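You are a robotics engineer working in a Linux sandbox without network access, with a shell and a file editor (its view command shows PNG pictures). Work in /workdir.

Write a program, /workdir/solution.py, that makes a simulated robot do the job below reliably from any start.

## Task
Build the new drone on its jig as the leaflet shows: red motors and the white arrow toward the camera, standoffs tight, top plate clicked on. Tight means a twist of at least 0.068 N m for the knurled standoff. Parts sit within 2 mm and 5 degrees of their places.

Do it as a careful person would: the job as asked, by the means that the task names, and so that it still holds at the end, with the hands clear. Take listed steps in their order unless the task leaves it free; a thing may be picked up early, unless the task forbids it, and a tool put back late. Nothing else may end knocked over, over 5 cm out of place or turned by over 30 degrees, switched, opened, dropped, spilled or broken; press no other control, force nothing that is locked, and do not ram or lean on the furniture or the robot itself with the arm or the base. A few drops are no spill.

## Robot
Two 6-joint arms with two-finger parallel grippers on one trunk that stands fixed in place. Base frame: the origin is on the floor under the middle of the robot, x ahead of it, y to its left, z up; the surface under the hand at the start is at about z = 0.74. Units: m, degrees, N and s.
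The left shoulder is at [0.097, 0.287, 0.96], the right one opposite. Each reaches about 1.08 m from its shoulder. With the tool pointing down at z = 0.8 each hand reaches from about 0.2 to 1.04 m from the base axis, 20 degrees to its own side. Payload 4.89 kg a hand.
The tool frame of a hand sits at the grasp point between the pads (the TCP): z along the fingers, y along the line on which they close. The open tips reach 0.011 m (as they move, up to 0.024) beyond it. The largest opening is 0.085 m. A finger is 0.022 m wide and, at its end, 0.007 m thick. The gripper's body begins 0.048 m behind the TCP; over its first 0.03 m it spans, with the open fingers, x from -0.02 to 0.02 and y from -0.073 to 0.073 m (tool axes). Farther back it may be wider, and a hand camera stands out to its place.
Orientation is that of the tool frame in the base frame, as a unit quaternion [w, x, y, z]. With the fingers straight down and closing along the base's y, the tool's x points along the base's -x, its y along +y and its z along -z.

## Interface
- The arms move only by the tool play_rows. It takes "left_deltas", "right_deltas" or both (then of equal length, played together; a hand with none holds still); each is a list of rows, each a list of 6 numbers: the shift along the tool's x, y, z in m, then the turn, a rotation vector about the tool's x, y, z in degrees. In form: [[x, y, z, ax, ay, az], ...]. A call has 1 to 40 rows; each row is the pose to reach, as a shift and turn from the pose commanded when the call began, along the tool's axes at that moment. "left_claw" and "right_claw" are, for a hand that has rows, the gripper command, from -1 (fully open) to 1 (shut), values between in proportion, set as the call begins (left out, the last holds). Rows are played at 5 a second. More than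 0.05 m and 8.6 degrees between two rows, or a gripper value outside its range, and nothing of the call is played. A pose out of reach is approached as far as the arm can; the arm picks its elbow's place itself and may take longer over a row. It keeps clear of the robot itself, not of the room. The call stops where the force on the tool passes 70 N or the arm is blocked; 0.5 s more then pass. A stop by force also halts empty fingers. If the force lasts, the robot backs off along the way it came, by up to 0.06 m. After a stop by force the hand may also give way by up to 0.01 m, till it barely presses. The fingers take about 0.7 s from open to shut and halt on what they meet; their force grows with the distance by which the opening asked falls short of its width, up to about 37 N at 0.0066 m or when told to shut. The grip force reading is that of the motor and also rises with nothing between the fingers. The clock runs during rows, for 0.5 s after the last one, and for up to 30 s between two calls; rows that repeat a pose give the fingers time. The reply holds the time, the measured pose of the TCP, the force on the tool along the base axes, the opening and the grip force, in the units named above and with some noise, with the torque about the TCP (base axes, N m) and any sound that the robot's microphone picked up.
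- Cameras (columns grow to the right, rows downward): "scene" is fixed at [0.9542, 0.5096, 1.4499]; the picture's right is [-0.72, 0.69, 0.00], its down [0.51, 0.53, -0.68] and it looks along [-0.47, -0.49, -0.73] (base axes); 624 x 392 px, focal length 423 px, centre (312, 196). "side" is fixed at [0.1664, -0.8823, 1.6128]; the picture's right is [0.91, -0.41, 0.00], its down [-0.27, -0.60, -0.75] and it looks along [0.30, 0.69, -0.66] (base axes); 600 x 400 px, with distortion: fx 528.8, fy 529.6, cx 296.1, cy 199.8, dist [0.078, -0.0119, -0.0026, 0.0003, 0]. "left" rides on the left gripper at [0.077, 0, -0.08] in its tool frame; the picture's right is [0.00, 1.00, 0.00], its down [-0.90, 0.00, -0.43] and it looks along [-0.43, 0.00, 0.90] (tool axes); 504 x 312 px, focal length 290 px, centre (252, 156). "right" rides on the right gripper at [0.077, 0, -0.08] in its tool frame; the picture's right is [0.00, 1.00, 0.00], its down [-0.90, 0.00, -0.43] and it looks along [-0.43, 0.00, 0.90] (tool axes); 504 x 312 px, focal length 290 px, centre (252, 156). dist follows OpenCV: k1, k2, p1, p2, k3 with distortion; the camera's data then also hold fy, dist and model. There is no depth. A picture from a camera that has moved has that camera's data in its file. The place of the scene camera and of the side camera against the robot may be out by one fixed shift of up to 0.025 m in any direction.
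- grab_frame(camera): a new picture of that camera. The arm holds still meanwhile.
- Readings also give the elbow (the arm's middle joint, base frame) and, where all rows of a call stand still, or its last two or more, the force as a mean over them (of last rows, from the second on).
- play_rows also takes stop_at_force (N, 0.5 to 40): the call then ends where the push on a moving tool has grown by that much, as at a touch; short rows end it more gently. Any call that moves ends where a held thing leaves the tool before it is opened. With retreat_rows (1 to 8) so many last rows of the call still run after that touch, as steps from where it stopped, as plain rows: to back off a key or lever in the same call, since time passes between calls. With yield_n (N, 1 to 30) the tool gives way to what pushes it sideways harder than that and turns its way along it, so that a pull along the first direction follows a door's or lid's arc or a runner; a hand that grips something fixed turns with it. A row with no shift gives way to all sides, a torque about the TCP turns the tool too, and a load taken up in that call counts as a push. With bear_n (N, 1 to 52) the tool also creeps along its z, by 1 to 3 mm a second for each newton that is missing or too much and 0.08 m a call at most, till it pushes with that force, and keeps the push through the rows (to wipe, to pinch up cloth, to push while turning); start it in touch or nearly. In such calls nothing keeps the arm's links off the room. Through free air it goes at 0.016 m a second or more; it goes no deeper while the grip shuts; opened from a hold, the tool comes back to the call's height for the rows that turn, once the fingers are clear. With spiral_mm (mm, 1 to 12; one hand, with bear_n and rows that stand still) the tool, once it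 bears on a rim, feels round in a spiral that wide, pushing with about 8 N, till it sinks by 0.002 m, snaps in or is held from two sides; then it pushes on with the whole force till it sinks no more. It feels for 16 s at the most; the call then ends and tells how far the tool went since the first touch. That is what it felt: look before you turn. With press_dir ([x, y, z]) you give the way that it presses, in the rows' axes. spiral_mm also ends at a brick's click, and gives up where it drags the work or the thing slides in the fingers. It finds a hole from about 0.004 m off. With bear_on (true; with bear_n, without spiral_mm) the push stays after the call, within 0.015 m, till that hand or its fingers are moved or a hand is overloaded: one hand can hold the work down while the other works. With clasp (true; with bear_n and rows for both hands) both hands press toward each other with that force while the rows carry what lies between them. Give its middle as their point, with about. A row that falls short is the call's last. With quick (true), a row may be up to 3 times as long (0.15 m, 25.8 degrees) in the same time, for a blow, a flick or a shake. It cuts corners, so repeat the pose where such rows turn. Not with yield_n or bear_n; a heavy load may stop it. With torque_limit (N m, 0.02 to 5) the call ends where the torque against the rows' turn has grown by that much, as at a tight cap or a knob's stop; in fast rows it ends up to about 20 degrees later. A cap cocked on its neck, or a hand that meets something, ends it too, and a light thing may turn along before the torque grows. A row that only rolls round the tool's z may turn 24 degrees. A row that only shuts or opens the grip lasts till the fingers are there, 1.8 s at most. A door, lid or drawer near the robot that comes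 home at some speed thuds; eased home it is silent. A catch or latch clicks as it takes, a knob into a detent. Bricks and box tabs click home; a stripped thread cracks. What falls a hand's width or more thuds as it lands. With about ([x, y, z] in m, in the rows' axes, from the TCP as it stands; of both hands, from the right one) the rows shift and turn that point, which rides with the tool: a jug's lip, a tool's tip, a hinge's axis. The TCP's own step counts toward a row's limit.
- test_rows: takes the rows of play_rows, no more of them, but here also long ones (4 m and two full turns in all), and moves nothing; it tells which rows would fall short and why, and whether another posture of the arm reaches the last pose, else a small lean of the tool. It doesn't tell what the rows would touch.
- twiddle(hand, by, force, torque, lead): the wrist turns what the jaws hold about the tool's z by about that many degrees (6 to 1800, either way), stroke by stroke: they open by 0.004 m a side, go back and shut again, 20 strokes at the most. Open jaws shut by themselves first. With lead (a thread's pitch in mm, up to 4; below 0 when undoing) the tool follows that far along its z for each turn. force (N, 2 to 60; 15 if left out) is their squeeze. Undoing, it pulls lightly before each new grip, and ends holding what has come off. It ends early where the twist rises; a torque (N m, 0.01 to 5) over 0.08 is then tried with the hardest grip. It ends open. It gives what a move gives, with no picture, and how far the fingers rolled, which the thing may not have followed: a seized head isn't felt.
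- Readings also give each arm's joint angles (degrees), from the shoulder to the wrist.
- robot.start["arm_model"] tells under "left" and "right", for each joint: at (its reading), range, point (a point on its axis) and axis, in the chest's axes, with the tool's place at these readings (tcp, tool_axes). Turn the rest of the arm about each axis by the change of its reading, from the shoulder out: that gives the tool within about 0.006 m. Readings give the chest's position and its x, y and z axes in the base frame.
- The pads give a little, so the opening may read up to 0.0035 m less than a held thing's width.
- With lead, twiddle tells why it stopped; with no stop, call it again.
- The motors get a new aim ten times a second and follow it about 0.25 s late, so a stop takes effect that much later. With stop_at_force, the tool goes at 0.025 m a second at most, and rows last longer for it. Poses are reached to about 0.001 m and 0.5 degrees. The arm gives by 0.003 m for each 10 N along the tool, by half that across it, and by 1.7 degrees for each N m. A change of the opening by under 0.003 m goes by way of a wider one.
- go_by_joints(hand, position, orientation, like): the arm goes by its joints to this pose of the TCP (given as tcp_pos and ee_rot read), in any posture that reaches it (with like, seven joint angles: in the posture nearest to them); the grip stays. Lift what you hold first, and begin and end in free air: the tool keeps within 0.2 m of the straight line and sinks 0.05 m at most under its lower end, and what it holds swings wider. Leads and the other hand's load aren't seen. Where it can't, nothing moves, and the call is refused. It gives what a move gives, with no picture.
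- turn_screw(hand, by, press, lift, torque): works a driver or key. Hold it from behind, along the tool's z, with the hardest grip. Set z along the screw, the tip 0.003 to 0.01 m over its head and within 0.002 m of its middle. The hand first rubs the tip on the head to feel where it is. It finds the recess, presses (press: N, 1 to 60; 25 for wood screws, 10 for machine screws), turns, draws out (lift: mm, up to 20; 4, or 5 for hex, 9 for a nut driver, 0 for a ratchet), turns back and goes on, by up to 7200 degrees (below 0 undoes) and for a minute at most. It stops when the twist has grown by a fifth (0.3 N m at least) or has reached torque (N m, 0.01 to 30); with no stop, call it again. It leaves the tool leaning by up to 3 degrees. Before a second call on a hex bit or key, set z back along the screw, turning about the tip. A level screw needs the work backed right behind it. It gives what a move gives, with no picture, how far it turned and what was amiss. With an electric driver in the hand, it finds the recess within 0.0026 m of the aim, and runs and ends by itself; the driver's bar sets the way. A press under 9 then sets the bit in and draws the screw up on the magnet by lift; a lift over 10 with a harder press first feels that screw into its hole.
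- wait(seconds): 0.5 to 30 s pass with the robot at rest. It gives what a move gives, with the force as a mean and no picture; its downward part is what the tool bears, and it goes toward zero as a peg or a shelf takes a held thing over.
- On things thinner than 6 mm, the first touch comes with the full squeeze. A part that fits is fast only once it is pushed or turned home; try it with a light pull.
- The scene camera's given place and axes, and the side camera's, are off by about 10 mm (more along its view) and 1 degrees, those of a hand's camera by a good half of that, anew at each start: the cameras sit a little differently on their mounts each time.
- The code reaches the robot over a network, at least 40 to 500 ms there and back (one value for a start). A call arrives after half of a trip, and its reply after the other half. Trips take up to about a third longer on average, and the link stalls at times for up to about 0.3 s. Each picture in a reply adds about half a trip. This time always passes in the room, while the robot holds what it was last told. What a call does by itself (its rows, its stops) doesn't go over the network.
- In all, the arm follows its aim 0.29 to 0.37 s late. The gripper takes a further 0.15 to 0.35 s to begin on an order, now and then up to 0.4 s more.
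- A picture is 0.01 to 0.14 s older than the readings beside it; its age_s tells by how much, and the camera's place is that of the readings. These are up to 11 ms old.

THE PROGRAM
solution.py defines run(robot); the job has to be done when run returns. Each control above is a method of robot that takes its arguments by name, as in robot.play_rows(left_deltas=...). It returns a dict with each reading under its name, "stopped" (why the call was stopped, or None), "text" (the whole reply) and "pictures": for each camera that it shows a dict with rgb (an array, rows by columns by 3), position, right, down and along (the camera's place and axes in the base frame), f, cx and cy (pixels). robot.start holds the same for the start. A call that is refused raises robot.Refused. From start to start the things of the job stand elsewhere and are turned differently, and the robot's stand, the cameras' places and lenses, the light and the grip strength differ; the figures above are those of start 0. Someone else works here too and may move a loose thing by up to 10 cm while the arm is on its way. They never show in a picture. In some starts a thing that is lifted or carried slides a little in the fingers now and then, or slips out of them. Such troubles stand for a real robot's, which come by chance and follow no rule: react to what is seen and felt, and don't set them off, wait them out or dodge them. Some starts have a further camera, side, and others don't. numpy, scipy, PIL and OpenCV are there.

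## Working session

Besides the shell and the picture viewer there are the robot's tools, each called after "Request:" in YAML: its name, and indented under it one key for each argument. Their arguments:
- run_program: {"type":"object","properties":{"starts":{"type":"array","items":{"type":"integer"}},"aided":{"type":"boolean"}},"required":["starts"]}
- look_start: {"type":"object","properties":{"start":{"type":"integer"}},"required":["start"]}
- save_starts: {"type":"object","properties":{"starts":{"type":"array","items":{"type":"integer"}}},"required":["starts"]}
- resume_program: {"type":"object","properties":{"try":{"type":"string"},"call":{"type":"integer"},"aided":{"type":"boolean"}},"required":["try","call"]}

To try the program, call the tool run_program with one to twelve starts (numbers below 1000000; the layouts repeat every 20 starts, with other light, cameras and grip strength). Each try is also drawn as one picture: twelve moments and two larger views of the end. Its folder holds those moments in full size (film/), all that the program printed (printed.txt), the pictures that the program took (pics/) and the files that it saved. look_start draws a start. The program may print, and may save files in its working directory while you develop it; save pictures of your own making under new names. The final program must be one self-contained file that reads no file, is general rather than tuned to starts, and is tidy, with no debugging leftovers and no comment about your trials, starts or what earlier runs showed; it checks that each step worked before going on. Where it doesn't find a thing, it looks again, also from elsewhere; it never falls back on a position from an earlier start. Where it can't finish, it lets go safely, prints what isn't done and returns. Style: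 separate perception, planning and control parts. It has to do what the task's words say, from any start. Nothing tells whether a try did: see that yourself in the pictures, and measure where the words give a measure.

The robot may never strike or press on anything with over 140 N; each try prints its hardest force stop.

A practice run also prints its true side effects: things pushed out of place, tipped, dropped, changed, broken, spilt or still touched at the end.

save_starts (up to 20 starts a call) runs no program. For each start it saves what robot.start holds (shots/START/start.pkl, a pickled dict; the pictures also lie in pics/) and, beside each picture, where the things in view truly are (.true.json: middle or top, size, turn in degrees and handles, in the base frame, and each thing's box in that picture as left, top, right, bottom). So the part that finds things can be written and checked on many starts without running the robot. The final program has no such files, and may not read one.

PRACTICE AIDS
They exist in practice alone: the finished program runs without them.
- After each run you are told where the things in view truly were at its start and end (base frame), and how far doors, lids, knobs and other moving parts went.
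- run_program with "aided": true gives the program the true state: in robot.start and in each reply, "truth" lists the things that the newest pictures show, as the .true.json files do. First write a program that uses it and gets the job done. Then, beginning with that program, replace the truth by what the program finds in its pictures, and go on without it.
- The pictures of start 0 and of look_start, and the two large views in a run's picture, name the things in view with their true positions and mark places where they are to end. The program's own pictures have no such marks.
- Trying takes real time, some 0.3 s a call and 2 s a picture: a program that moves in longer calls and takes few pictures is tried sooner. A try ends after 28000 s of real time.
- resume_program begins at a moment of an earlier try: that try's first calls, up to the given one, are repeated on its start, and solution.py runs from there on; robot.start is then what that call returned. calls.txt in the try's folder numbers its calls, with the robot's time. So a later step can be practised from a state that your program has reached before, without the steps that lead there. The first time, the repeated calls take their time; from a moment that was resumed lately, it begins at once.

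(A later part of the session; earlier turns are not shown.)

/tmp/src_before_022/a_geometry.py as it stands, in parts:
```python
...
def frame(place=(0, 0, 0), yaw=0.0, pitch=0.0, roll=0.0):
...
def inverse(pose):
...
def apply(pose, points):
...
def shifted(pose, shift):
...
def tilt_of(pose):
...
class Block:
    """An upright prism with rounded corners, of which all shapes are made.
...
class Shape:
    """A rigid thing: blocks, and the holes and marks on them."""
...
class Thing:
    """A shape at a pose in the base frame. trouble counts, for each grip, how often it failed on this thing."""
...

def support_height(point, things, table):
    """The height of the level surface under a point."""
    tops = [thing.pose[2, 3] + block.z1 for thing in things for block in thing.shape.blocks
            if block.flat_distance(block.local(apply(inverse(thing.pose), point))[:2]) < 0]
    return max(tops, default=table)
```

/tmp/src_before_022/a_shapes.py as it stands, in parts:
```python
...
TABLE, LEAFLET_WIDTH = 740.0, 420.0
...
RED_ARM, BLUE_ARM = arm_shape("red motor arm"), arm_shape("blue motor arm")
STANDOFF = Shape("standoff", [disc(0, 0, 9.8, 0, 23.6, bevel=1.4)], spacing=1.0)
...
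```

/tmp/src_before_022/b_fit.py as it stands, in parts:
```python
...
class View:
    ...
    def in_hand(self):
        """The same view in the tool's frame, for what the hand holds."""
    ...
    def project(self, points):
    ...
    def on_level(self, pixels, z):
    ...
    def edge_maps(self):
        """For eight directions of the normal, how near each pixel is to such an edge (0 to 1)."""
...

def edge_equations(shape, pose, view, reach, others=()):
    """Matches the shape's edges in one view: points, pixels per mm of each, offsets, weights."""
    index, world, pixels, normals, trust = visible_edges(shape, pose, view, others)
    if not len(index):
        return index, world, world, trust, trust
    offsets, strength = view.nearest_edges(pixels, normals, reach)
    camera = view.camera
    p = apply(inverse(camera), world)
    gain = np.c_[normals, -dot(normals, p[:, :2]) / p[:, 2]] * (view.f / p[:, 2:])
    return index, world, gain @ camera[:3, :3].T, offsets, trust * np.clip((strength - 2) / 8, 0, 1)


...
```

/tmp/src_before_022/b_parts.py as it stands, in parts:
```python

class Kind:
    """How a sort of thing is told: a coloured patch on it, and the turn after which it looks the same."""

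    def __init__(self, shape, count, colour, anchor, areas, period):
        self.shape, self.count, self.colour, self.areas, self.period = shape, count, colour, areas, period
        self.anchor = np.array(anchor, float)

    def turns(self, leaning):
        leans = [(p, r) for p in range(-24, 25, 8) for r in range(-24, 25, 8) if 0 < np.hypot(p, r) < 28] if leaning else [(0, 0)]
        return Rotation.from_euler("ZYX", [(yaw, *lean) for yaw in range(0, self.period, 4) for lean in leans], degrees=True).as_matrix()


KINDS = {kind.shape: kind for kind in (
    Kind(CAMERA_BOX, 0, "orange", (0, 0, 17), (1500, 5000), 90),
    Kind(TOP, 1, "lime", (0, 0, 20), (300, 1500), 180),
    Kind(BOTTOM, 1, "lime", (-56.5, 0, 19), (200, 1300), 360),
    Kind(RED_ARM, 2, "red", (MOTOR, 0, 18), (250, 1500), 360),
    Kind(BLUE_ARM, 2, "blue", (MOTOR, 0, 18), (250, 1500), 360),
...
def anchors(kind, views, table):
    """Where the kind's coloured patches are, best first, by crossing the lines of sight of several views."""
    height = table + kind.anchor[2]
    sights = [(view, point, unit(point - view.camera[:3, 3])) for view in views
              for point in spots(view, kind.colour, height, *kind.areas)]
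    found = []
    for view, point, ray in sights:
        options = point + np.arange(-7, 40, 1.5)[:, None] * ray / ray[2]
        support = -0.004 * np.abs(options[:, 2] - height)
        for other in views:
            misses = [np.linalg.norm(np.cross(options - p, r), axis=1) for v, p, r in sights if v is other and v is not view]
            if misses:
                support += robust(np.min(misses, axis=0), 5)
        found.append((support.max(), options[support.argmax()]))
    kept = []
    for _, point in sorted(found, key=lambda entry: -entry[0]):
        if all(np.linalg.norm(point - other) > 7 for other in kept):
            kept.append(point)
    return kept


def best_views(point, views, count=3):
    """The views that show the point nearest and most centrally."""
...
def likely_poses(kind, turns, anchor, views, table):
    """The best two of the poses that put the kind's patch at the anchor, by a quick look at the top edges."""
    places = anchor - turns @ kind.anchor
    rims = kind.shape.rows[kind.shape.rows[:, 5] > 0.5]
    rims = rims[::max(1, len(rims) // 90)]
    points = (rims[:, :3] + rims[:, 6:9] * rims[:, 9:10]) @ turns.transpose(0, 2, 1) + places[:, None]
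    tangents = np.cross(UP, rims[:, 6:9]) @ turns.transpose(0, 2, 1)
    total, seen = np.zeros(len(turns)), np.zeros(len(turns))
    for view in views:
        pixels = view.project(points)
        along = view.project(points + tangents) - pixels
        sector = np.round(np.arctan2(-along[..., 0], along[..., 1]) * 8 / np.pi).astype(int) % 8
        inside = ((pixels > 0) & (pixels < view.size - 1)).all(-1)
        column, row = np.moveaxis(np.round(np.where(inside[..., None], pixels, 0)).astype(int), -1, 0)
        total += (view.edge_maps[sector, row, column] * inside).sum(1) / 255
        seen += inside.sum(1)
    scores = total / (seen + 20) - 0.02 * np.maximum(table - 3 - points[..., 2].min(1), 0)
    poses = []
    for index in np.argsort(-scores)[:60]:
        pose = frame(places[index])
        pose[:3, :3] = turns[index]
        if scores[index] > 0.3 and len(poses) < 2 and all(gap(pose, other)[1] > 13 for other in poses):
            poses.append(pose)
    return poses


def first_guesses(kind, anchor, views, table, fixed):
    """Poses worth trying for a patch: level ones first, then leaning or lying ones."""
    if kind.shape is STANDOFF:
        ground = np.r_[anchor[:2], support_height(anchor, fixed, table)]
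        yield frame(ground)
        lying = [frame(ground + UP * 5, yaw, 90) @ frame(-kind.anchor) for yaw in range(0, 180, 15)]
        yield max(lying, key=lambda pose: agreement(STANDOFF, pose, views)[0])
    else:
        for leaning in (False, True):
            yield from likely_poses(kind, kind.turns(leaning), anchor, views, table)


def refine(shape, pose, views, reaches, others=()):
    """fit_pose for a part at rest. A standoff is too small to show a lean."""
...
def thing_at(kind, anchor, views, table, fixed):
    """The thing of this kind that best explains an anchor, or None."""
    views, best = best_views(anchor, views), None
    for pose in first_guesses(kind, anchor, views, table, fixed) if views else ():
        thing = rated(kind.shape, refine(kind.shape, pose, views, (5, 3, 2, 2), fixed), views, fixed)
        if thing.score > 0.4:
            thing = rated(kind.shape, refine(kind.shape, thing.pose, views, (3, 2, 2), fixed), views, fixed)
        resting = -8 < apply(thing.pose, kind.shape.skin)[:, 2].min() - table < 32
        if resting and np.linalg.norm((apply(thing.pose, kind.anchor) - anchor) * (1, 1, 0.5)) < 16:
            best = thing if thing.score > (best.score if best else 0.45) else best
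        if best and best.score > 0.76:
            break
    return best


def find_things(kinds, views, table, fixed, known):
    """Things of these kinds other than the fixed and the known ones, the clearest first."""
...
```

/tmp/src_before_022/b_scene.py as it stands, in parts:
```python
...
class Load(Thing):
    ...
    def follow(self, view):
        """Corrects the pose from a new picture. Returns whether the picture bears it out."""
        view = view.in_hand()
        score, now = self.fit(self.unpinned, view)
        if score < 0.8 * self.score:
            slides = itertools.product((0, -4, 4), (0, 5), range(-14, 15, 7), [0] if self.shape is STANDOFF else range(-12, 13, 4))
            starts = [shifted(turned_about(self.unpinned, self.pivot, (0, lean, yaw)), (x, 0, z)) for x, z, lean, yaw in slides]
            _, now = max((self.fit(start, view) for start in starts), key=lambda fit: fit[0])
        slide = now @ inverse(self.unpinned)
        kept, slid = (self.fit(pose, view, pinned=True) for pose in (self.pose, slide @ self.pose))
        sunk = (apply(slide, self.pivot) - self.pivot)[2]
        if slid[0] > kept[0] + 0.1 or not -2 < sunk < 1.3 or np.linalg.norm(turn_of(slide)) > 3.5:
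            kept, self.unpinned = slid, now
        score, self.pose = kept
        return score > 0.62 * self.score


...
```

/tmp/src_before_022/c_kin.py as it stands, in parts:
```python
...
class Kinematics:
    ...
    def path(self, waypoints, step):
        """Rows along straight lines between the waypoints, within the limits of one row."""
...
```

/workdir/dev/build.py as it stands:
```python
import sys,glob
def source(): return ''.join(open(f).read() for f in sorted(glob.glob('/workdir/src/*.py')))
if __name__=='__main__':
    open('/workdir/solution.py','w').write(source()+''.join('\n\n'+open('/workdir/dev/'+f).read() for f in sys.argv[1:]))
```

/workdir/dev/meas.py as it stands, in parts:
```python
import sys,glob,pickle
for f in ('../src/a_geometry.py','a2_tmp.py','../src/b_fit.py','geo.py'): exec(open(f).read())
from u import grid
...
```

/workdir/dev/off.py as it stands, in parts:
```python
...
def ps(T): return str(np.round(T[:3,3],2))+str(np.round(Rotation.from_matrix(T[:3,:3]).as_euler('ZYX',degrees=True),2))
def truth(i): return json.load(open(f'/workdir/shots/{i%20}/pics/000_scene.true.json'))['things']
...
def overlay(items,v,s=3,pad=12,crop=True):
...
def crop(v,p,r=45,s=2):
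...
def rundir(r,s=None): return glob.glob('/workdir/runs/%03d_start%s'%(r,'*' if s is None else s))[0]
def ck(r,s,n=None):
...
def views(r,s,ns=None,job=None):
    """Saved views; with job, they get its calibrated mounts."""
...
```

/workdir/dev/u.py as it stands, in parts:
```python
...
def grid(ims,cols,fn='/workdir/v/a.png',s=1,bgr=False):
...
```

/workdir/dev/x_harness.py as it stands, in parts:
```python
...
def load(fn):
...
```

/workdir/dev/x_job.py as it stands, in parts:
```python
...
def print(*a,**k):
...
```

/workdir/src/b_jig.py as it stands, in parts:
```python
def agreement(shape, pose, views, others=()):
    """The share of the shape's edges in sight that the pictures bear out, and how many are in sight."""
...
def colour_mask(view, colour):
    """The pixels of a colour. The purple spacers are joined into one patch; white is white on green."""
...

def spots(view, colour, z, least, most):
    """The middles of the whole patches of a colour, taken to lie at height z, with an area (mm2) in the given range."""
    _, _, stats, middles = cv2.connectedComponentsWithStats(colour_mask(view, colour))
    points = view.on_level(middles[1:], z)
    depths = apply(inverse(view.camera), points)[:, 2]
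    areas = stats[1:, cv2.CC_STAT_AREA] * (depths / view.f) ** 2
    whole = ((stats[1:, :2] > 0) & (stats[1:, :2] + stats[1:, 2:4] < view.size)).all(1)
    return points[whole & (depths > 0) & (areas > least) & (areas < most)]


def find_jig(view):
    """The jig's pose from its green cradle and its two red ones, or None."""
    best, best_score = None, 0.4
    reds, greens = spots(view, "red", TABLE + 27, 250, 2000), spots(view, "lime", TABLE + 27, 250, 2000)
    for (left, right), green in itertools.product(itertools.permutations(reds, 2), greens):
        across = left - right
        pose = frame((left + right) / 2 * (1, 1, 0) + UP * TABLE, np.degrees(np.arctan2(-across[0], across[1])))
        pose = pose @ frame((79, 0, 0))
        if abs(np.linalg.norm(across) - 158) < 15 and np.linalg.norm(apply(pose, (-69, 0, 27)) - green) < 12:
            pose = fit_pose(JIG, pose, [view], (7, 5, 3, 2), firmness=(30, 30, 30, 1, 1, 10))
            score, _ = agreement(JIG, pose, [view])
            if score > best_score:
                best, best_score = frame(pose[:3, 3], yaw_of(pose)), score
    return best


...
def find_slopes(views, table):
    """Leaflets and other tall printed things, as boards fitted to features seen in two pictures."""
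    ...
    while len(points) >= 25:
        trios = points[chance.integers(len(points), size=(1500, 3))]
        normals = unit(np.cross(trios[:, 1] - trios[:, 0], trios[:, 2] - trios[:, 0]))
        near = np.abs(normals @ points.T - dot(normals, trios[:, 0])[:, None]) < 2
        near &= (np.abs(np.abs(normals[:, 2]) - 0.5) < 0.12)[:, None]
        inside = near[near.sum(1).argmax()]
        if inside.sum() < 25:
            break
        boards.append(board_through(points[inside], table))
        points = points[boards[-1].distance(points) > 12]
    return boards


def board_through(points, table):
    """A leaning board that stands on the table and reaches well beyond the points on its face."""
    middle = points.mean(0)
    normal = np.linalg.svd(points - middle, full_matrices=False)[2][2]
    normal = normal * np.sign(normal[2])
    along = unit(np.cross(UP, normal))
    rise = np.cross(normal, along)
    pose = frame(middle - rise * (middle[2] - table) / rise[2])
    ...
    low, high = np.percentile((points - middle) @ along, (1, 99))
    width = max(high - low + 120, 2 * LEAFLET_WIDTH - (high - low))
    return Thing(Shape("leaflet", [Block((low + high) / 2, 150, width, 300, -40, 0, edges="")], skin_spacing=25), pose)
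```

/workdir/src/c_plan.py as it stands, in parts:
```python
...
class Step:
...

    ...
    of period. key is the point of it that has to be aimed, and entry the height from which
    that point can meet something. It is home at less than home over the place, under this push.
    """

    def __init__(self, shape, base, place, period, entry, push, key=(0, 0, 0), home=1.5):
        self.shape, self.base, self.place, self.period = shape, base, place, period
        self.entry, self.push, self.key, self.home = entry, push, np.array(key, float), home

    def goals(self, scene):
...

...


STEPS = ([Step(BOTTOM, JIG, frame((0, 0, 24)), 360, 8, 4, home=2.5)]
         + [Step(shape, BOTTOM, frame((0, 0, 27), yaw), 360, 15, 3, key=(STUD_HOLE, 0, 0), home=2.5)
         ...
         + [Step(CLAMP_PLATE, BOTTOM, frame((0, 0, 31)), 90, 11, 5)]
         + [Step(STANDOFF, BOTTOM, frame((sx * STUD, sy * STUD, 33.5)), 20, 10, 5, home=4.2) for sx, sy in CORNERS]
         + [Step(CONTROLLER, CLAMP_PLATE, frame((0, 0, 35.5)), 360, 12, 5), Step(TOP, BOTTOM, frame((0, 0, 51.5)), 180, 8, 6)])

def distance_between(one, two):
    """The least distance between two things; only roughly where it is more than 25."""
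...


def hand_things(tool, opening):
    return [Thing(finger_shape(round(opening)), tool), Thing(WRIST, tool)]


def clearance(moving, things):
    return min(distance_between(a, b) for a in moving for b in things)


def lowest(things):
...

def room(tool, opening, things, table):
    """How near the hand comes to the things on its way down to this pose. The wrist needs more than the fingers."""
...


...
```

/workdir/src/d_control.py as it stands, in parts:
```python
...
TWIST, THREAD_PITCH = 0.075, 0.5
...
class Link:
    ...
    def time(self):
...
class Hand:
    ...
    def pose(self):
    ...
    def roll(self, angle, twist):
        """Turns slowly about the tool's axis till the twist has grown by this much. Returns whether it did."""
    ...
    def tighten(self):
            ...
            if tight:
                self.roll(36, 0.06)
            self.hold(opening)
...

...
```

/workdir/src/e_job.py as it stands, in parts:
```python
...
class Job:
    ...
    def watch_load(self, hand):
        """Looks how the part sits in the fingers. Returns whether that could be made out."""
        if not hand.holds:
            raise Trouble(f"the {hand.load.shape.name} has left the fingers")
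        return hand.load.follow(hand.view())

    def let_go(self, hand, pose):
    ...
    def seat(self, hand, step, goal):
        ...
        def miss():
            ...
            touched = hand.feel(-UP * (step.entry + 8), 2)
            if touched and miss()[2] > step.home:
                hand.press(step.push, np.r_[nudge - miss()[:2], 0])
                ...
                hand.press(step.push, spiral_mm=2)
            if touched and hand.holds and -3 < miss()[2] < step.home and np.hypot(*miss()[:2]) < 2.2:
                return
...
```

```bash
cd /workdir; cp -r src /tmp/src_before_023; python3 - <<'E'
import re
def sub(f,a,b,n=1):
    s=open('src/'+f).read(); assert s.count(a)>=1,(f,a); open('src/'+f,'w').write(s.replace(a,b) if n==0 else s.replace(a,b,n))
sub('d_control.py','self.roll(36, 0.06)','self.roll(36, 1.6 * TWIST)')
sub('b_scene.py','''        """Corrects the pose from a new picture. Returns whether the picture bears it out."""
        view = view.in_hand()
''','''        """Corrects the pose from a new picture. Returns whether the picture bears it out."""
        view = view.in_hand()
''')
sub('b_scene.py',"[0] if self.shape is STANDOFF else range(-12, 13, 4)","range(-12, 13, 4)")
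sub('e_job.py','''        """Looks how the part sits in the fingers. Returns whether that could be made out."""
''','''        """Looks how the part sits in the fingers. Returns whether that could be made out.

        A standoff is hard to tell from its own shadow, so its slides are left to the sense of touch.
        """
''')
sub('e_job.py',"return hand.load.follow(hand.view())","return hand.load.shape is STANDOFF or hand.load.follow(hand.view())")
sub('c_plan.py','''    that point can meet something. It is home at less than home over the place, under this push.
    """

    def __init__(self, shape, base, place, period, entry, push, key=(0, 0, 0), home=1.5):
        self.shape, self.base, self.place, self.period = shape, base, place, period
        self.entry, self.push, self.key, self.home = entry, push, np.array(key, float), home
''','''    that point can meet something. Under the push it has to come to rest between low and high over the place.
    """

    def __init__(self, shape, base, place, period, entry, push, key=(0, 0, 0), low=-3.0, high=1.5):
        self.shape, self.base, self.place, self.period = shape, base, place, period
        self.entry, self.push, self.key, self.low, self.high = entry, push, np.array(key, float), low, high
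''')
sub('c_plan.py','home=2.5','high=2.5',0); sub('c_plan.py','home=4.2','low=1.4, high=4.2')
sub('e_job.py','-3 < miss()[2] < step.home','step.low < miss()[2] < step.high'); sub('e_job.py','step.home','step.high',0)
E
grep -n "home" src/*.py; grep -h -B1 -A12 "^SEAT standoff" runs/019_start*/log.txt runs/022_start*/log.txt | grep "   miss" | awk '{gsub(/[][]/," "); if ($4<8) print $4}' | sort -n | uniq -c | tr '\n' ';'; grep -nE "^(TROUBLE|SEARCH|found|TAKE|measure)" runs/022_start67/log.txt | cut -c1-170 | tail -32
```

```text
src/d_control.py:123:            home, opening = self.pose, self.width
src/d_control.py:124:            back = next((turn for turn in (40, 80) if all(self.arm.solve(home @ frame(yaw=end - turn), 3) is not None for end in (0, 80))), 0)
src/d_control.py:125:            self.travel([home @ frame(yaw=-back)])
src/d_control.py:126:            self.settle(home @ frame(yaw=-back), tries=2)
src/d_control.py:132:            self.travel([home])
src/d_control.py:135:            self.settle(home, tries=2)
      2 0.7;      1 2.2;      3 2.3;      3 2.4;     12 2.5;     16 2.6;     16 2.7;      7 2.8;     12 2.9;      4 3.;      1 3.1;      1 3.4;      1 3.5;      1 3.6;      1 4.;      1 4.4;      1 4.8;      1 5.1;      1 5.2;      1 6.1;      1 7.;      1 7.2;      3 7.3;      2 7.4;      4 7.5;      3 7.6;      3 7.7;      2 7.8;      2 7.9;181:measure red motor arm [220.51 233.25   0.96][155.01   0.41   0.11] -> True [220.72 233.39   0.88][155.2    0.23   0.32] [0.9, 0.88, 0.81]
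182:TAKE left red motor arm [220.72 233.39   0.88][155.2    0.23   0.32] grip [107.6    0.    35.93][180.   0. 180.] to [ 0.24  0.4  27.  ][135.4   0.    0. ]
213:measure red motor arm [ 0.24  0.4  27.  ][135.4   0.    0. ] -> True [ 0.94 -0.58 26.67][135.23   0.07   0.41] [0.8, 0.73, 0.75]
225:measure red motor arm [  14.19 -166.53   -1.21][-102.19   -0.58    1.29] -> True [  13.5  -166.07    1.09][-101.88    0.47   -0.2 ] [0.9, 0.84, 0.72]
226:TAKE right red motor arm [  13.5  -166.07    1.09][-101.88    0.47   -0.2 ] grip [107.6    0.    35.93][180.   0. 180.] to [ 0.7  -0.14 27.  ][-135.07    0.      0.  
254:measure red motor arm [ 0.7  -0.14 27.  ][-135.07    0.      0.  ] -> True [ 1.27  0.24 26.17][-135.45   -0.09   -0.32] [0.71, 0.72, 0.73]
266:measure blue motor arm [ 104.52 -289.22   -0.67][88.27  0.44 -0.53] -> True [ 104.09 -289.52    1.45][88.42  0.61  0.01] [0.89, 0.87, 0.77]
267:TAKE right blue motor arm [ 104.09 -289.52    1.45][88.42  0.61  0.01] grip [107.6    0.    35.93][180.   0. 180.] to [ 0.42  0.27 27.  ][45.07  0.    0.  ]
278:TROUBLE the right hand stopped on its way: stopped in row 8 (right hand): the held thing left the tool; the commanded pose is now the measured one
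282:SEARCH blue motor arm [723.   70.1 847.1]
345:measure blue motor arm [113.44  26.55   0.39][-74.4   -0.21  -0.75] -> False [113.44  26.55   0.39][-74.4   -0.21  -0.75] [0.11, 0.18, 0.12]
346:SEARCH blue motor arm [777.77718653 -38.43852138 760.34144482]
399:SEARCH blue motor arm None
442:SEARCH blue motor arm None
461:found blue motor arm [117.16  37.34   3.12][-72.76   0.72  33.05] 0.46
468:measure blue motor arm [117.16  37.34   3.12][-72.76   0.72  33.05] -> False [117.16  37.34   3.12][-72.76   0.72  33.05] [0.14, 0.24, 0.25]
469:SEARCH blue motor arm [773.04579559 -30.570893   758.83087741]
474:found blue motor arm [120.87  36.65  -3.99][-75.03  -4.2   31.43] 0.47
481:measure blue motor arm [120.87  36.65  -3.99][-75.03  -4.2   31.43] -> False [120.87  36.65  -3.99][-75.03  -4.2   31.43] [0.19, 0.21, 0.19]
482:SEARCH blue motor arm [774.09644639 -29.93784771 757.78425045]
535:SEARCH blue motor arm None
578:SEARCH blue motor arm None
621:SEARCH blue motor arm None
640:found blue motor arm [117.56  36.59   2.01][-72.86   0.64  34.19] 0.47
647:measure blue motor arm [117.56  36.59   2.01][-72.86   0.64  34.19] -> False [117.56  36.59   2.01][-72.86   0.64  34.19] [0.11, 0.16, 0.12]
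648:SEARCH blue motor arm [773.00674777 -31.41070077 757.6043495 ]
701:SEARCH blue motor arm None
744:SEARCH blue motor arm None
787:SEARCH blue motor arm None
806:found blue motor arm [118.59  36.32   0.51][-73.38  -0.33  34.42] 0.45
813:measure blue motor arm [118.59  36.32   0.51][-73.38  -0.33  34.42] -> False [118.59  36.32   0.51][-73.38  -0.33  34.42] [0.09, 0.12, 0.13]
814:SEARCH blue motor arm [773.28147503 -31.52396416 757.20244973]
```

```bash
cd /workdir; python3 - <<'E'
def sub(f,a,b,n=1):
    s=open('src/'+f).read(); assert s.count(a)>=1,(f,a); open('src/'+f,'w').write(s.replace(a,b) if n==0 else s.replace(a,b,n))
sub('b_jig.py','board_through(points[inside], table)','board_through(points[inside], views, table)')
sub('b_jig.py','''def board_through(points, table):
    """A leaning board that stands on the table and reaches well beyond the points on its face."""
''','''def board_through(points, views, table):
    """A leaning board on the table through these points, wide enough for any place where a leaflet's sides may be."""
''')
sub('b_jig.py','''    width = max(high - low + 120, 2 * LEAFLET_WIDTH - (high - low))
    return Thing(Shape("leaflet", [Block((low + high) / 2, 150, width, 300, -40, 0, edges="")], skin_spacing=25), pose)
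''','''    play = max(LEAFLET_WIDTH - (high - low), 0) / 2 + 5
    middles = (low + high) / 2 + np.arange(-play, play)
    sides = np.array([[(x + side * LEAFLET_WIDTH / 2, y, 0) for side in (-1, 1) for y in range(15, 200, 6)] for x in middles])
    scores = edge_scores(apply(pose, sides), rise, views)
    first, last = middles[scores > scores.max() - 0.2][[0, -1]]
    board = Block((first + last) / 2, 150, LEAFLET_WIDTH + last - first + 8, 300, -40, 0, edges="")
    return Thing(Shape("leaflet", [board], skin_spacing=20), pose)
''')
sub('b_fit.py','''def edge_equations(''','''def edge_scores(points, tangents, views):
    """A quick look at many guesses at once: for each row of points, how near they lie to edges along the tangents."""
    total, seen = np.zeros(len(points)), np.zeros(len(points))
    for view in views:
        pixels = view.project(points)
        along = view.project(points + tangents) - pixels
        sector = np.round(np.arctan2(-along[..., 0], along[..., 1]) * 8 / np.pi).astype(int) % 8
        inside = ((pixels > 0) & (pixels < view.size - 1)).all(-1)
        column, row = np.moveaxis(np.round(np.where(inside[..., None], pixels, 0)).astype(int), -1, 0)
        total += (view.edge_maps[sector, row, column] * inside).sum(1) / 255
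        seen += inside.sum(1)
    return total / (seen + 20)


def edge_equations(''')
sub('b_parts.py','''    total, seen = np.zeros(len(turns)), np.zeros(len(turns))
    for view in views:
        pixels = view.project(points)
        along = view.project(points + tangents) - pixels
        sector = np.round(np.arctan2(-along[..., 0], along[..., 1]) * 8 / np.pi).astype(int) % 8
        inside = ((pixels > 0) & (pixels < view.size - 1)).all(-1)
        column, row = np.moveaxis(np.round(np.where(inside[..., None], pixels, 0)).astype(int), -1, 0)
        total += (view.edge_maps[sector, row, column] * inside).sum(1) / 255
        seen += inside.sum(1)
    scores = total / (seen + 20) - 0.02''','''    scores = edge_scores(points, tangents, views) - 0.02''')
E
cd dev; cat > t31.py <<'E'
from off import *
for r,s in [(22,s) for s in range(60,72) if s!=62]+[(19,s) for s in (26,29,40,41,42,50,52,53,54,55,58,59)]:
    f=sorted(glob.glob(rundir(r,s)+'/ck_*.pkl'),key=lambda f:int(f.split('_')[-2]))[0]; job=load(f); n=int(f.split('_')[-2]); V=views(r,s,range(n),job)
    T=[t for t in truth(s) if t['name']=='drone leaflet']; t0=time.time()
    B=find_slopes(V,job.scene.table)
    print(s,len(T),[('half %.0f'%L.shape.blocks[0].half[0],[np.round(apply(inverse(L.pose),np.array(t['centre'])*1000)-(L.shape.blocks[0].pose[0,3],0,0)) for t in T]) for L in B],'%.1fs'%(time.time()-t0))
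E
python3 t31.py; python3 - <<'E'
from off import *
job=ck(22,67); V=views(22,67,range(220,420),job)
p=np.array([777,-38,755.])
V=best_views(p,V,8)
grid([crop(v,p,90,2) for v in V],4); print([v.n for v in V])
E
```

```text
60 0 [('half 216', [])] 8.6s
61 1 [('half 216', [array([  1., 166., -20.])])] 7.9s
63 1 [('half 220', [array([ -4., 165., -19.])])] 8.4s
64 0 [('half 216', [])] 5.4s
65 0 [('half 216', [])] 6.0s
66 0 [('half 216', [])] 8.1s
67 0 [('half 216', [])] 6.6s
68 0 [('half 216', [])] 6.3s
69 0 [('half 216', [])] 5.8s
70 0 [('half 216', [])] 4.8s
71 0 [('half 216', [])] 5.7s
26 0 [('half 216', [])] 5.8s
29 0 [('half 216', [])] 6.8s
40 0 [('half 216', [])] 7.1s
41 1 [('half 220', [array([ -3., 165., -20.])])] 6.4s
42 0 [('half 220', [])] 5.8s
50 0 [('half 216', [])] 5.6s
52 0 [('half 216', [])] 6.5s
53 1 [('half 216', [array([  0., 165., -21.])])] 5.9s
54 0 [('half 216', [])] 6.5s
55 0 [('half 216', [])] 6.5s
58 0 [('half 216', [])] 4.0s
59 1 [('half 216', [array([  0., 165., -18.])])] 4.4s
[395, 405, 279, 407, 397, 275, 417, 277]
```

View /workdir/v/a.png

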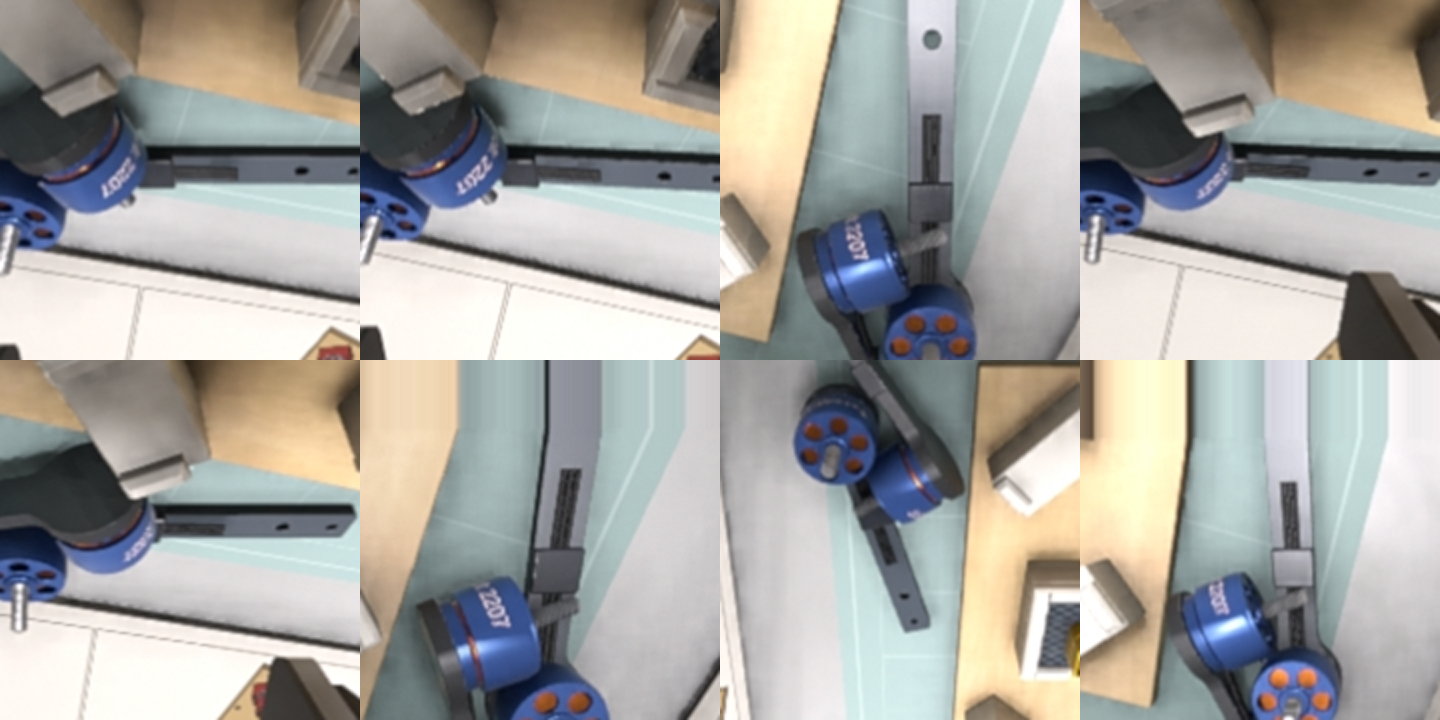

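```bash
cd /workdir; for d in runs/018_start* runs/019_start* runs/022_start*; do grep -n -B3 -E "held thing left|has left the fingers" $d/log.txt | grep -E "held thing left|has left|^[0-9]+-(load|SEAT)" | grep -v TROUBLE.*stopped | cut -c1-130 | sed "s|^|$(basename $d) |"; done; cat dev/t25.py dev/t11.py
```

```text
018_start31 277-load blue motor arm [107.39   0.23  34.85][-179.79   -0.02 -179.84] pin [-0.6  0.2 -0.   0.   0.  -0.2] 0.80 free [-0.6  0.2 -
018_start31 279:  #210 390s r rows17  [ 805.7 -102.5  836.1] F [-1.0, 0.1, 0.3] w0.0 g29 stopped in row 11 (right): the held thing left the to
018_start32 195-load red motor arm [106.83   0.59  36.44][-179.93    0.24  179.92] pin [-0.6 -0.3 -0.   0.  -0.   0.1] 0.68 free [-0.1 -0.3 -0
018_start32 197:  #152 254s r rows20  [ 509.9 -147.6  832.3] F [-0.1, 0.2, 0.9] w0.1 g36 stopped in row 13 (right): the held thing left the to
019_start26 158-load red motor arm [107.85   0.36  35.79][-179.99   -0.06  179.9 ] pin [-0.7 -0.2 -0.  -0.   0.   0.1] 0.78 free [-0.8 -0.2 -0
019_start26 160:  #127 251s r rows12  [ 658.1 -144.4  841.9] F [0.4, -1.6, -1.1] w0.1 g30 stopped in row 10 (right): the held thing left the t
019_start26 231-load red motor arm [108.05   0.52  35.52][-179.92   -0.15 -179.79] pin [-0.1 -0.1  0.   0.   0.   0.2] 0.78 free [-0.2 -0.1  0
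019_start26 233:  #181 336s r rows21  [823.  -66.5 841.1] F [0.2, 0.5, -1.1] w0.1 g32 stopped in row 7 (right): the held thing left the tool; 
019_start26 302-load blue motor arm [107.5   -0.12  35.49][-179.9    -0.32  179.99] pin [-0.3  0.5  0.  -0.   0.  -0.5] 0.77 free [-0.5  0.5  
019_start26 304:  #233 417s r rows19  [ 830.2 -363.1  811.9] F [-0.1, -1.0, 0.9] w0.0 g32 stopped in row 1 (right): the held thing left the to
019_start53 128-load red motor arm [107.62   0.23  36.27][-179.79    0.   -180.  ] pin [-0.6  0.3 -0.  -0.  -0.  -0.4] 0.78 free [-0.5  0.3 -0
019_start53 130:  #100 177s l rows9  [834.1  44.5 810.5] F [0.1, -0.3, 0.1] w0.1 g22 stopped in row 1 (left): the held thing left the tool; th
019_start53 237-load blue motor arm [107.77  -0.08  34.71][ 179.89   -0.24 -179.92] pin [-0.5 -0.1  0.  -0.   0.   0. ] 0.77 free [-0.6 -0.1  
019_start53 239:  #178 304s r rows8  [ 822.8 -203.1  809.5] F [-0.5, -1.0, 0.2] w0.1 g21 stopped in row 1 (right): the held thing left the too
019_start54 85-load bottom plate [56.52 -0.14 33.45][  0.22   0.13 179.83] pin [-0.2  0.3  0.  -0.   0.  -0.2] 0.81 free [-0.3  0.3  0.1 -0.1 
019_start54 87:  #70 120s l rows21  [560.5 285.8 829.6] F [-0.4, -0.3, 0.2] w0.0 g32 stopped in row 8 (left): the held thing left the tool; th
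019_start54 745-load flight controller [-0.24  0.37 26.7 ][  -0.06   -0.06 -179.9 ] pin [-0.1 -0.   0.   0.   0.  -0. ] 0.78 free [-0.4 -0.   
019_start54 747:  #553 1274s r rows20  [607.3 -49.3 829.3] F [0.1, 0.2, -0.4] w0.0 g32 stopped in row 15 (right): the held thing left the tool
022_start62 162-load bottom plate [56.58 -0.7  33.97][   0.06    0.25 -179.78] pin [-0.8  1.  -0.   0.  -0.  -0.8] 0.38 free [-0.6  1.1 -0.4  
022_start62 163:  #129 200s l rows4  [479.  232.7 804.3] F [0.2, 0.4, 0.6] w0.0 g25 stopped in row 4 (left): the held thing left the tool; the
022_start62 279:TROUBLE the bottom plate has left the fingers
022_start65 84-load clamp plate [-0.4   0.37 31.06][ 134.88   -0.27 -179.79] pin [ 0.2 -0.4  0.   0.   0.  -0.1] 0.66 free [-0.5 -0.5  0.9  0.
022_start65 86:  #69 142s r rows7  [ 526.  -240.1  817.1] F [-0.3, 0.6, 0.7] w0.0 g32 stopped in row 7 (right): the held thing left the tool; 
022_start65 780-load top plate [-0.45 -0.19 34.76][  0.04   0.   180.  ] pin [-0.2  0.2 -0.   0.   0.  -0.2] 0.68 free [-0.3  0.2 -0.5 -0.   0
022_start65 782:  #588 1409s r rows13  [ 644.1 -406.7  809.7] F [0.1, -0.4, -0.2] w0.0 g31 stopped in row 1 (right): the held thing left the t
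022_start66 301-load blue motor arm [107.44  -0.14  36.12][ 179.9    -0.   -179.89] pin [-0.4 -0.  -0.  -0.   0.  -0.3] 0.69 free [-0.5  0.  -
022_start66 303:  #229 385s r rows22  [725.2 169.6 809.3] F [1.0, -0.6, -1.4] w0.0 g21 stopped in row 1 (right): the held thing left the tool;
022_start67 275-load blue motor arm [107.26  -0.14  35.84][-179.9    -0.32  179.67] pin [-0.6  0.5  0.  -0.   0.  -0.3] 0.73 free [-0.9  0.5  
022_start67 277:  #215 382s r rows8  [723.   70.1 847.1] F [0.6, -0.4, -0.2] w0.0 g26 stopped in row 8 (right): the held thing left the tool; 
022_start71 549:TROUBLE the standoff has left the fingers
from off import *
job=ck(22,68,228); sc=job.scene; hands=list(job.hands.values())
t=[t for t in sc.loose if t.shape is BLUE_ARM][0]
V=views(22,68,range(229,236),job); print(sc.measure(t,V))
t=[t for t in sc.loose if t.shape is BLUE_ARM][0]; print(ps(inverse(sc.jig)@t.pose),apply(inverse(sc.jig)@t.pose,(MOTOR,0,0)))
L=[o for o in sc.fixed if o.shape.name=='leaflet'][0]; P=apply(inverse(sc.jig)@L.pose,L.shape.skin); print(ps(inverse(sc.jig)@L.pose),P.min(0),P.max(0),[(b.half,b.z0,b.z1) for b in L.shape.blocks])
for g in SHIFTING_GRIPS[BLUE_ARM][:12]+SHIFTING_GRIPS[BLUE_ARM][13:60:2]:
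    tool=t.pose@g.pose; f,w=hand_things(tool,g.openings[0])
    print(ps(tool)[-24:],'room %.0f'%room(tool,g.openings[0],sc.things(t),sc.table),[reaches(h.arm,tool,sc) for h in hands],end=' | ')
grid([v.rgb for v in V],2)
# offline planning on true layouts
from off import *
job0=ck(16,0,356); J0=job0.scene.jig
N={'bottom plate':(BOTTOM,90),'red motor arm':(RED_ARM,0),'blue motor arm':(BLUE_ARM,0),'clamp plate':(CLAMP_PLATE,0),'flight controller':(CONTROLLER,90),'top plate':(TOP,90),'knurled standoff':(STANDOFF,0)}
LX=float(os.environ.get("LX",30))
def scene_of(i):
    T=truth(i); J=frame(np.array([x for x in T if x['name']=='camera box'][0]['centre'])*1000+[90,-375,-10])
    sc=copy.copy(job0.scene); sc.jig=J; sc.table=740.; sc.last_seen={}; sc.built=[]; sc.loose=[]
    sc.fixed=[Thing(t.shape,shifted(J@inverse(J0)@t.pose,(LX*(t.shape.name=="leaflet"),0,0))) for t in job0.scene.fixed]
    for t in T:
        if t['name'] in N:
            sh,dy=N[t['name']]; R=frame(yaw=t['yaw']+dy,pitch=90 if sh is STANDOFF and t.get('tilt',0)>45 else 0)
            p=shifted(R,np.array(t['centre'])*1000-apply(R,sh.middle))
            if t.get('tilt',0)<2 and p[2,3]<742: p[2,3]=740
            sc.loose.append(Thing(sh,p))
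    return sc
if __name__=='__main__':
  hands=list(job0.hands.values())
  for i in map(int,sys.argv[1:]):
    sc=scene_of(i); out=[]; t0=time.time()
    def shift(th,goals):
        m=plan_shift(sc,hands,th,goals,lies(th) and getattr(th,'moved',0))
        if m: out.append('[shift %s %s]'%(th.shape.name[:4],m.hand.side[0])); th.pose=m.goal if tilt_of(m.goal)>45 else level(m.goal,740); th.moved=1
        return m
    for st in STEPS:
        for k in range(8):
            goals=st.goals(sc); parts=[t for t in sc.loose if t.shape is st.shape]
            if not parts: out.append('NONE'); break
            if any(shift(t,[None]) for t in sc.loose if t not in parts and sc.over_the_jig(t)): continue
            S=[p for p in parts if not lies(p)]; m=best_move(sc,hands,S,GRIPS[st.shape],goals)
            if m is None:
                if any(shift(t,goals if t in parts else [None]) for t in (in_the_way(sc,hands,S,goals) if S else [])+parts): continue
                out.append('FAIL '+st.shape.name); break
            out.append('%s%s%d/%d'%(st.shape.name[:2],m.hand.side[0].upper(),*[room(p@m.grip.pose,m.grip.width+SPREAD,sc.things(m.thing),740) for p in (m.thing.pose,m.goal)]))
            sc.loose.remove(m.thing); m.thing.pose=m.goal; sc.built.append(m.thing); break
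    print(i,'%.0fs'%(time.time()-t0),' '.join(out),flush=True)
```

```bash
cd /workdir; python3 - <<'E'
def sub(f,a,b,n=1):
    s=open('src/'+f).read(); assert s.count(a)>=1,(f,a); open('src/'+f,'w').write(s.replace(a,b) if n==0 else s.replace(a,b,n))
# perception: patches that touch, rolled arms, things on the frame
s=open('src/b_jig.py').read(); a=s.index('def spots('); b=s.index('def find_jig(')
s=s[:a]+'''def spots(view, colour, z, least, most):
    """The middles of the whole patches of a colour, taken to lie at height z, with an area (mm2) in the given range.

    A long patch in the colour of a motor is taken for two that touch.
    """
    count, labels, stats, _ = cv2.connectedComponentsWithStats(colour_mask(view, colour))
    points = []
    for label, (left, top, width, height, _) in zip(range(1, count), stats[1:]):
        if min(left, top) == 0 or (view.size == (left + width, top + height)).any():
            continue
        pixels = np.argwhere(labels[top:top + height, left:left + width] == label)[:, ::-1] + (left, top)
        depth = apply(inverse(view.camera), view.on_level(pixels.mean(0), z))[2]
        pixel_area, patches = depth * abs(depth) / view.f ** 2, [pixels]
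        if colour in ("red", "blue") and len(pixels) * pixel_area > 2.5 * least:
            ways, sizes, _ = np.linalg.svd(pixels - pixels.mean(0), full_matrices=False)
            patches = [pixels[ways[:, 0] < 0], pixels[ways[:, 0] >= 0]] if sizes[0] > 1.7 * sizes[1] else patches
        points += [view.on_level(patch.mean(0), z) for patch in patches if least < len(patch) * pixel_area < most]
    return points


'''+s[b:]
open('src/b_jig.py','w').write(s)
sub('b_jig.py','''def spots(view, colour, z, least, most):''','''def spots(view, colour, z, least, most, paired=False):''')
sub('b_jig.py','''    A long patch in the colour of a motor is taken for two that touch.''','''    With paired, a long patch is taken for two that touch.''')
sub('b_jig.py','''if colour in ("red", "blue") and len''','''if paired and len''')
sub('b_parts.py','''class Kind:
    """How a sort of thing is told: a coloured patch on it, and the turn after which it looks the same."""

    def __init__(self, shape, count, colour, anchor, areas, period):
        self.shape, self.count, self.colour, self.areas, self.period = shape, count, colour, areas, period
        self.anchor = np.array(anchor, float)

    def turns(self, leaning):
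        leans = [(p, r) for p in range(-24, 25, 8) for r in range(-24, 25, 8) if 0 < np.hypot(p, r) < 28] if leaning else [(0, 0)]
        return''','''# The ways in which a thing may rest, as pitches and rolls.
LEVEL = [(0, 0)]
LEANING = [lean for lean in itertools.product(range(-32, 33, 8), repeat=2) if 0 < np.hypot(*lean) < 34]
ROLLED = [(pitch, side * roll) for pitch in range(-24, 25, 6) for roll in range(45, 121, 15) for side in (-1, 1)]


class Kind:
    """How a sort of thing is told: a coloured patch on it, and the turn after which it looks the same."""

    def __init__(self, shape, count, colour, anchor, areas, period):
        self.shape, self.count, self.colour, self.areas, self.period = shape, count, colour, areas, period
        self.anchor, self.has_motor = np.array(anchor, float), shape in (RED_ARM, BLUE_ARM)

    def turns(self, leans):
        return''')
sub('b_parts.py','spots(view, kind.colour, height, *kind.areas)','spots(view, kind.colour, height, *kind.areas, kind.has_motor)')
sub('b_parts.py','np.arange(-7, 40, 1.5)','np.arange(-7, 64, 1.5)')
sub('b_parts.py','''        for leaning in (False, True):
            yield from likely_poses(kind, kind.turns(leaning), anchor, views, table)''','''        for leans in [LEVEL, LEANING] + [ROLLED] * kind.has_motor:
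            yield from likely_poses(kind, kind.turns(leans), anchor, views, table)''')
sub('b_parts.py','''        resting = -8 < apply(thing.pose, kind.shape.skin)[:, 2].min() - table < 32
''','''        resting = -8 < lowest([thing]) - table < 32 or any(distance_between(thing, part) < 3 for part in fixed if part.shape in KINDS)
''')
s=open('src/c_plan.py').read()
a=s.index('def distance_between('); b=s.index('def hand_things('); db=s[a:b]; s=s[:a]+s[b:]
a=s.index('def clearance('); b=s.index('def room('); cl=s[a:b]; s=s[:a]+s[b:]
open('src/c_plan.py','w').write(s)
sub('a_geometry.py','def support_height(',db+cl+'def support_height(')
E
cd dev; cat > t32.py <<'E'
from off import *
job=ck(22,67); sc=job.scene; print([(t.shape.name,ps(inverse(sc.jig)@t.pose)) for t in sc.loose if t.shape is BLUE_ARM])
print([int(os.path.basename(f)[:-4]) for f in sorted(glob.glob(rundir(22,67)+'/v/2*.pkl'))])
out=[]
for ns in (range(217,223),range(217,232),range(217,272),range(274,280)):
    s=copy.copy(sc); s.loose=[t for t in sc.loose if t.shape is not BLUE_ARM or apply(inverse(sc.jig)@t.pose,(0,0,0))[1]<0 or tilt_of(t.pose)<3 and 0]
    s.loose=list(sc.loose); k=[t for t in s.loose if t.shape is BLUE_ARM]; s.loose.remove(k[0]) if len(k)>1 else 0
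    V=views(22,67,ns,job); t0=time.time(); F=find_things([KINDS[BLUE_ARM]],V,sc.table,sc.fixed+sc.built,sc.built)
    print(len(V),[(ps(inverse(sc.jig)@t.pose),round(t.score,2)) for t in F],'%.1fs'%(time.time()-t0))
    out+=[overlay([(t.shape,t.pose) for t in F],best_views(np.array([777,-38,755.]),V)[0],2)] if F else []
grid(out,4)
E
python3 t32.py
```

```text
[('blue motor arm', '[113.44  26.55   0.39][-74.4   -0.21  -0.75]'), ('blue motor arm', '[ 104.52 -289.22   -0.67][88.27  0.44 -0.53]')]
[202, 204, 206, 213, 220, 222, 224, 226, 228, 230, 233, 235, 237, 239, 241, 244, 246, 248, 250, 252, 254, 257, 259, 261, 263, 265, 267, 269, 271, 273, 275, 277, 279, 281, 283, 285, 287, 289, 291, 293, 295, 297, 299]
2 [('[121.02  26.48  -0.4 ][-73.71   0.15  -0.04]', 0.83), ('[ 191.86 -142.93   67.06][138.65  24.57 108.27]', 0.48)] 6.9s
6 [('[120.9   26.51  -0.27][-73.61   0.36  -0.23]', 0.8)] 7.9s
25 [('[121.16  26.6   -0.5 ][-73.88  -0.07   0.11]', 0.76), ('[ 175.84 -159.2    15.52][126.19  -8.83  91.73]', 0.47)] 16.9s
3 [('[121.31  26.83  -0.54][-73.74  -0.1    0.1 ]', 0.72)] 6.3s
```

```bash
cd /workdir/dev; cat > t33.py <<'E'
from off import *
job=ck(22,67); sc=job.scene; print(ps(sc.jig)); k=KINDS[BLUE_ARM]
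V=views(22,67,range(217,232),job)
A=anchors(k,V,sc.table); print([np.round(apply(inverse(sc.jig),a)) for a in A])
grid([cv2.resize(np.where(colour_mask(v,'blue')[...,None]>0,(v.rgb*.6+[100,0,100]).astype('uint8'),v.rgb),None,fx=1,fy=1) for v in V],3)
E
python3 t33.py
```

```text
[645.9   -0.05 740.26][0.02 0.   0.  ]
[array([152., -82.,  17.]), array([128., -64.,  17.]), array([153., -90.,  11.])]
```

View /workdir/v/a.png

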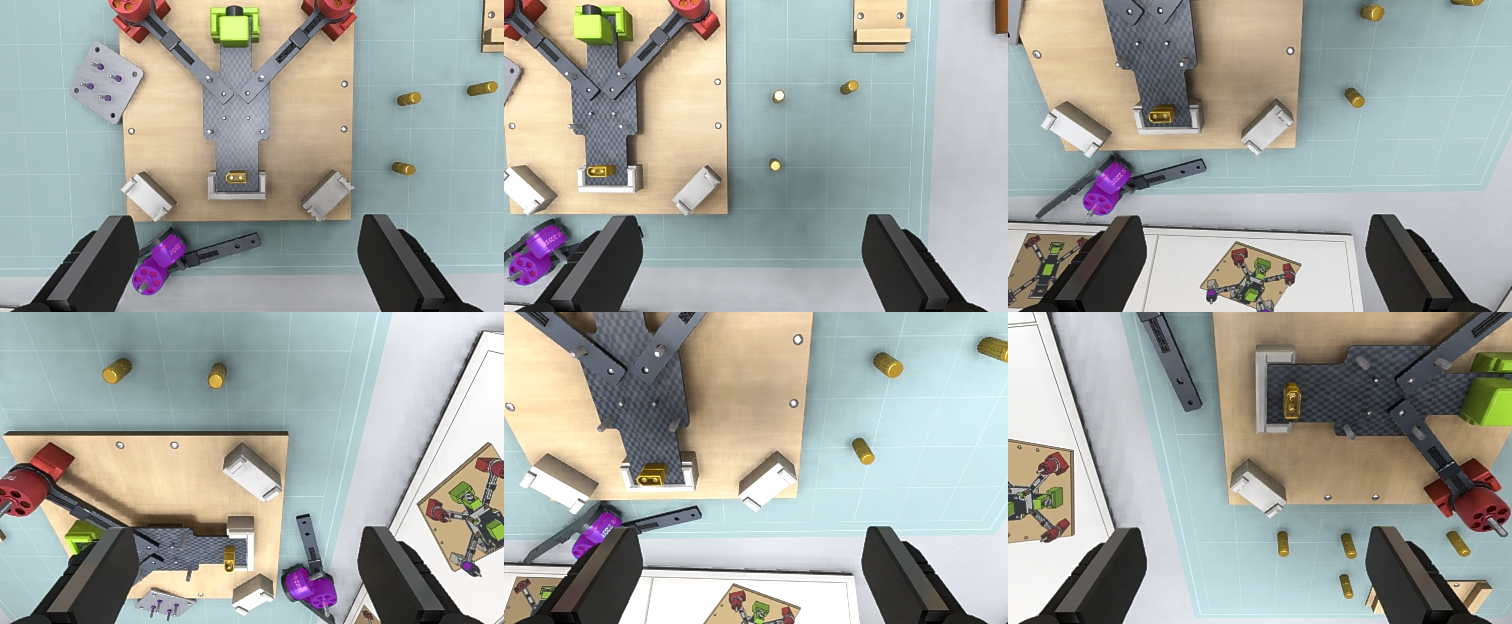

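```bash
cd /workdir/dev; cat > t33.py <<'E'
from off import *
job=ck(22,67); sc=job.scene; k=KINDS[BLUE_ARM]; fixed=sc.fixed+sc.built
V=views(22,67,range(217,232),job); a=apply(sc.jig,(128,-64,17)); B=best_views(a,V); print([v.n for v in B])
out=[]
P=likely_poses(k,k.turns(ROLLED),a,B,sc.table)
for y in (108,114,120):
    R=frame(yaw=y,pitch=-4,roll=88); P.append(shifted(R,a-apply(R,k.anchor)))
for p in P:
    q=refine(BLUE_ARM,p,B,(5,3,2,2),fixed); q=refine(BLUE_ARM,q,B,(3,2,2),fixed); print(ps(inverse(sc.jig)@p),ps(inverse(sc.jig)@q),agreement(BLUE_ARM,q,B,fixed))
V2=views(22,67,[275,277,279],job)
q2=refine(BLUE_ARM,q,B+V2,(5,3,3,2,2),fixed); print(ps(inverse(sc.jig)@q2),[agreement(BLUE_ARM,q2,[v],fixed) for v in B+V2])
grid([overlay([(BLUE_ARM,q2)],v,3) for v in B+V2],3)
E
python3 t33.py
```

```text
[220, 228, 224]
[87.41 37.57 49.21][-60.02  12.   120.  ] [88.65 33.9  53.37][-59.65  15.53 124.28] (0.33853763989703534, 674)
[102.04  46.8    9.86][-68.02  -6.   105.  ] [98.55 43.8  14.58][-63.79  -0.2  100.52] (0.33867478665833145, 651)
[ 145.54 -176.35    8.52][107.98  -4.    88.  ] [ 151.22 -174.21    0.92][110.57  -6.64  85.02] (0.322521483898399, 607)
[ 157.19 -173.9     8.52][113.98  -4.    88.  ] [ 158.78 -170.54    6.1 ][115.62  -6.68  84.95] (0.3862773307031766, 617)
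[ 168.52 -170.25    8.52][119.98  -4.    88.  ] [ 174.61 -165.19  -10.51][123.04 -12.96  91.89] (0.4775496968735867, 616)
[ 174.66 -165.45  -10.34][122.92 -12.86  93.3 ] [(0.5965037490112032, 138), (0.42554441197025145, 207), (0.46192239328244233, 269), (0.42249671044485276, 272), (0.5671619020146692, 244), (0.5958322041202346, 245)]
```

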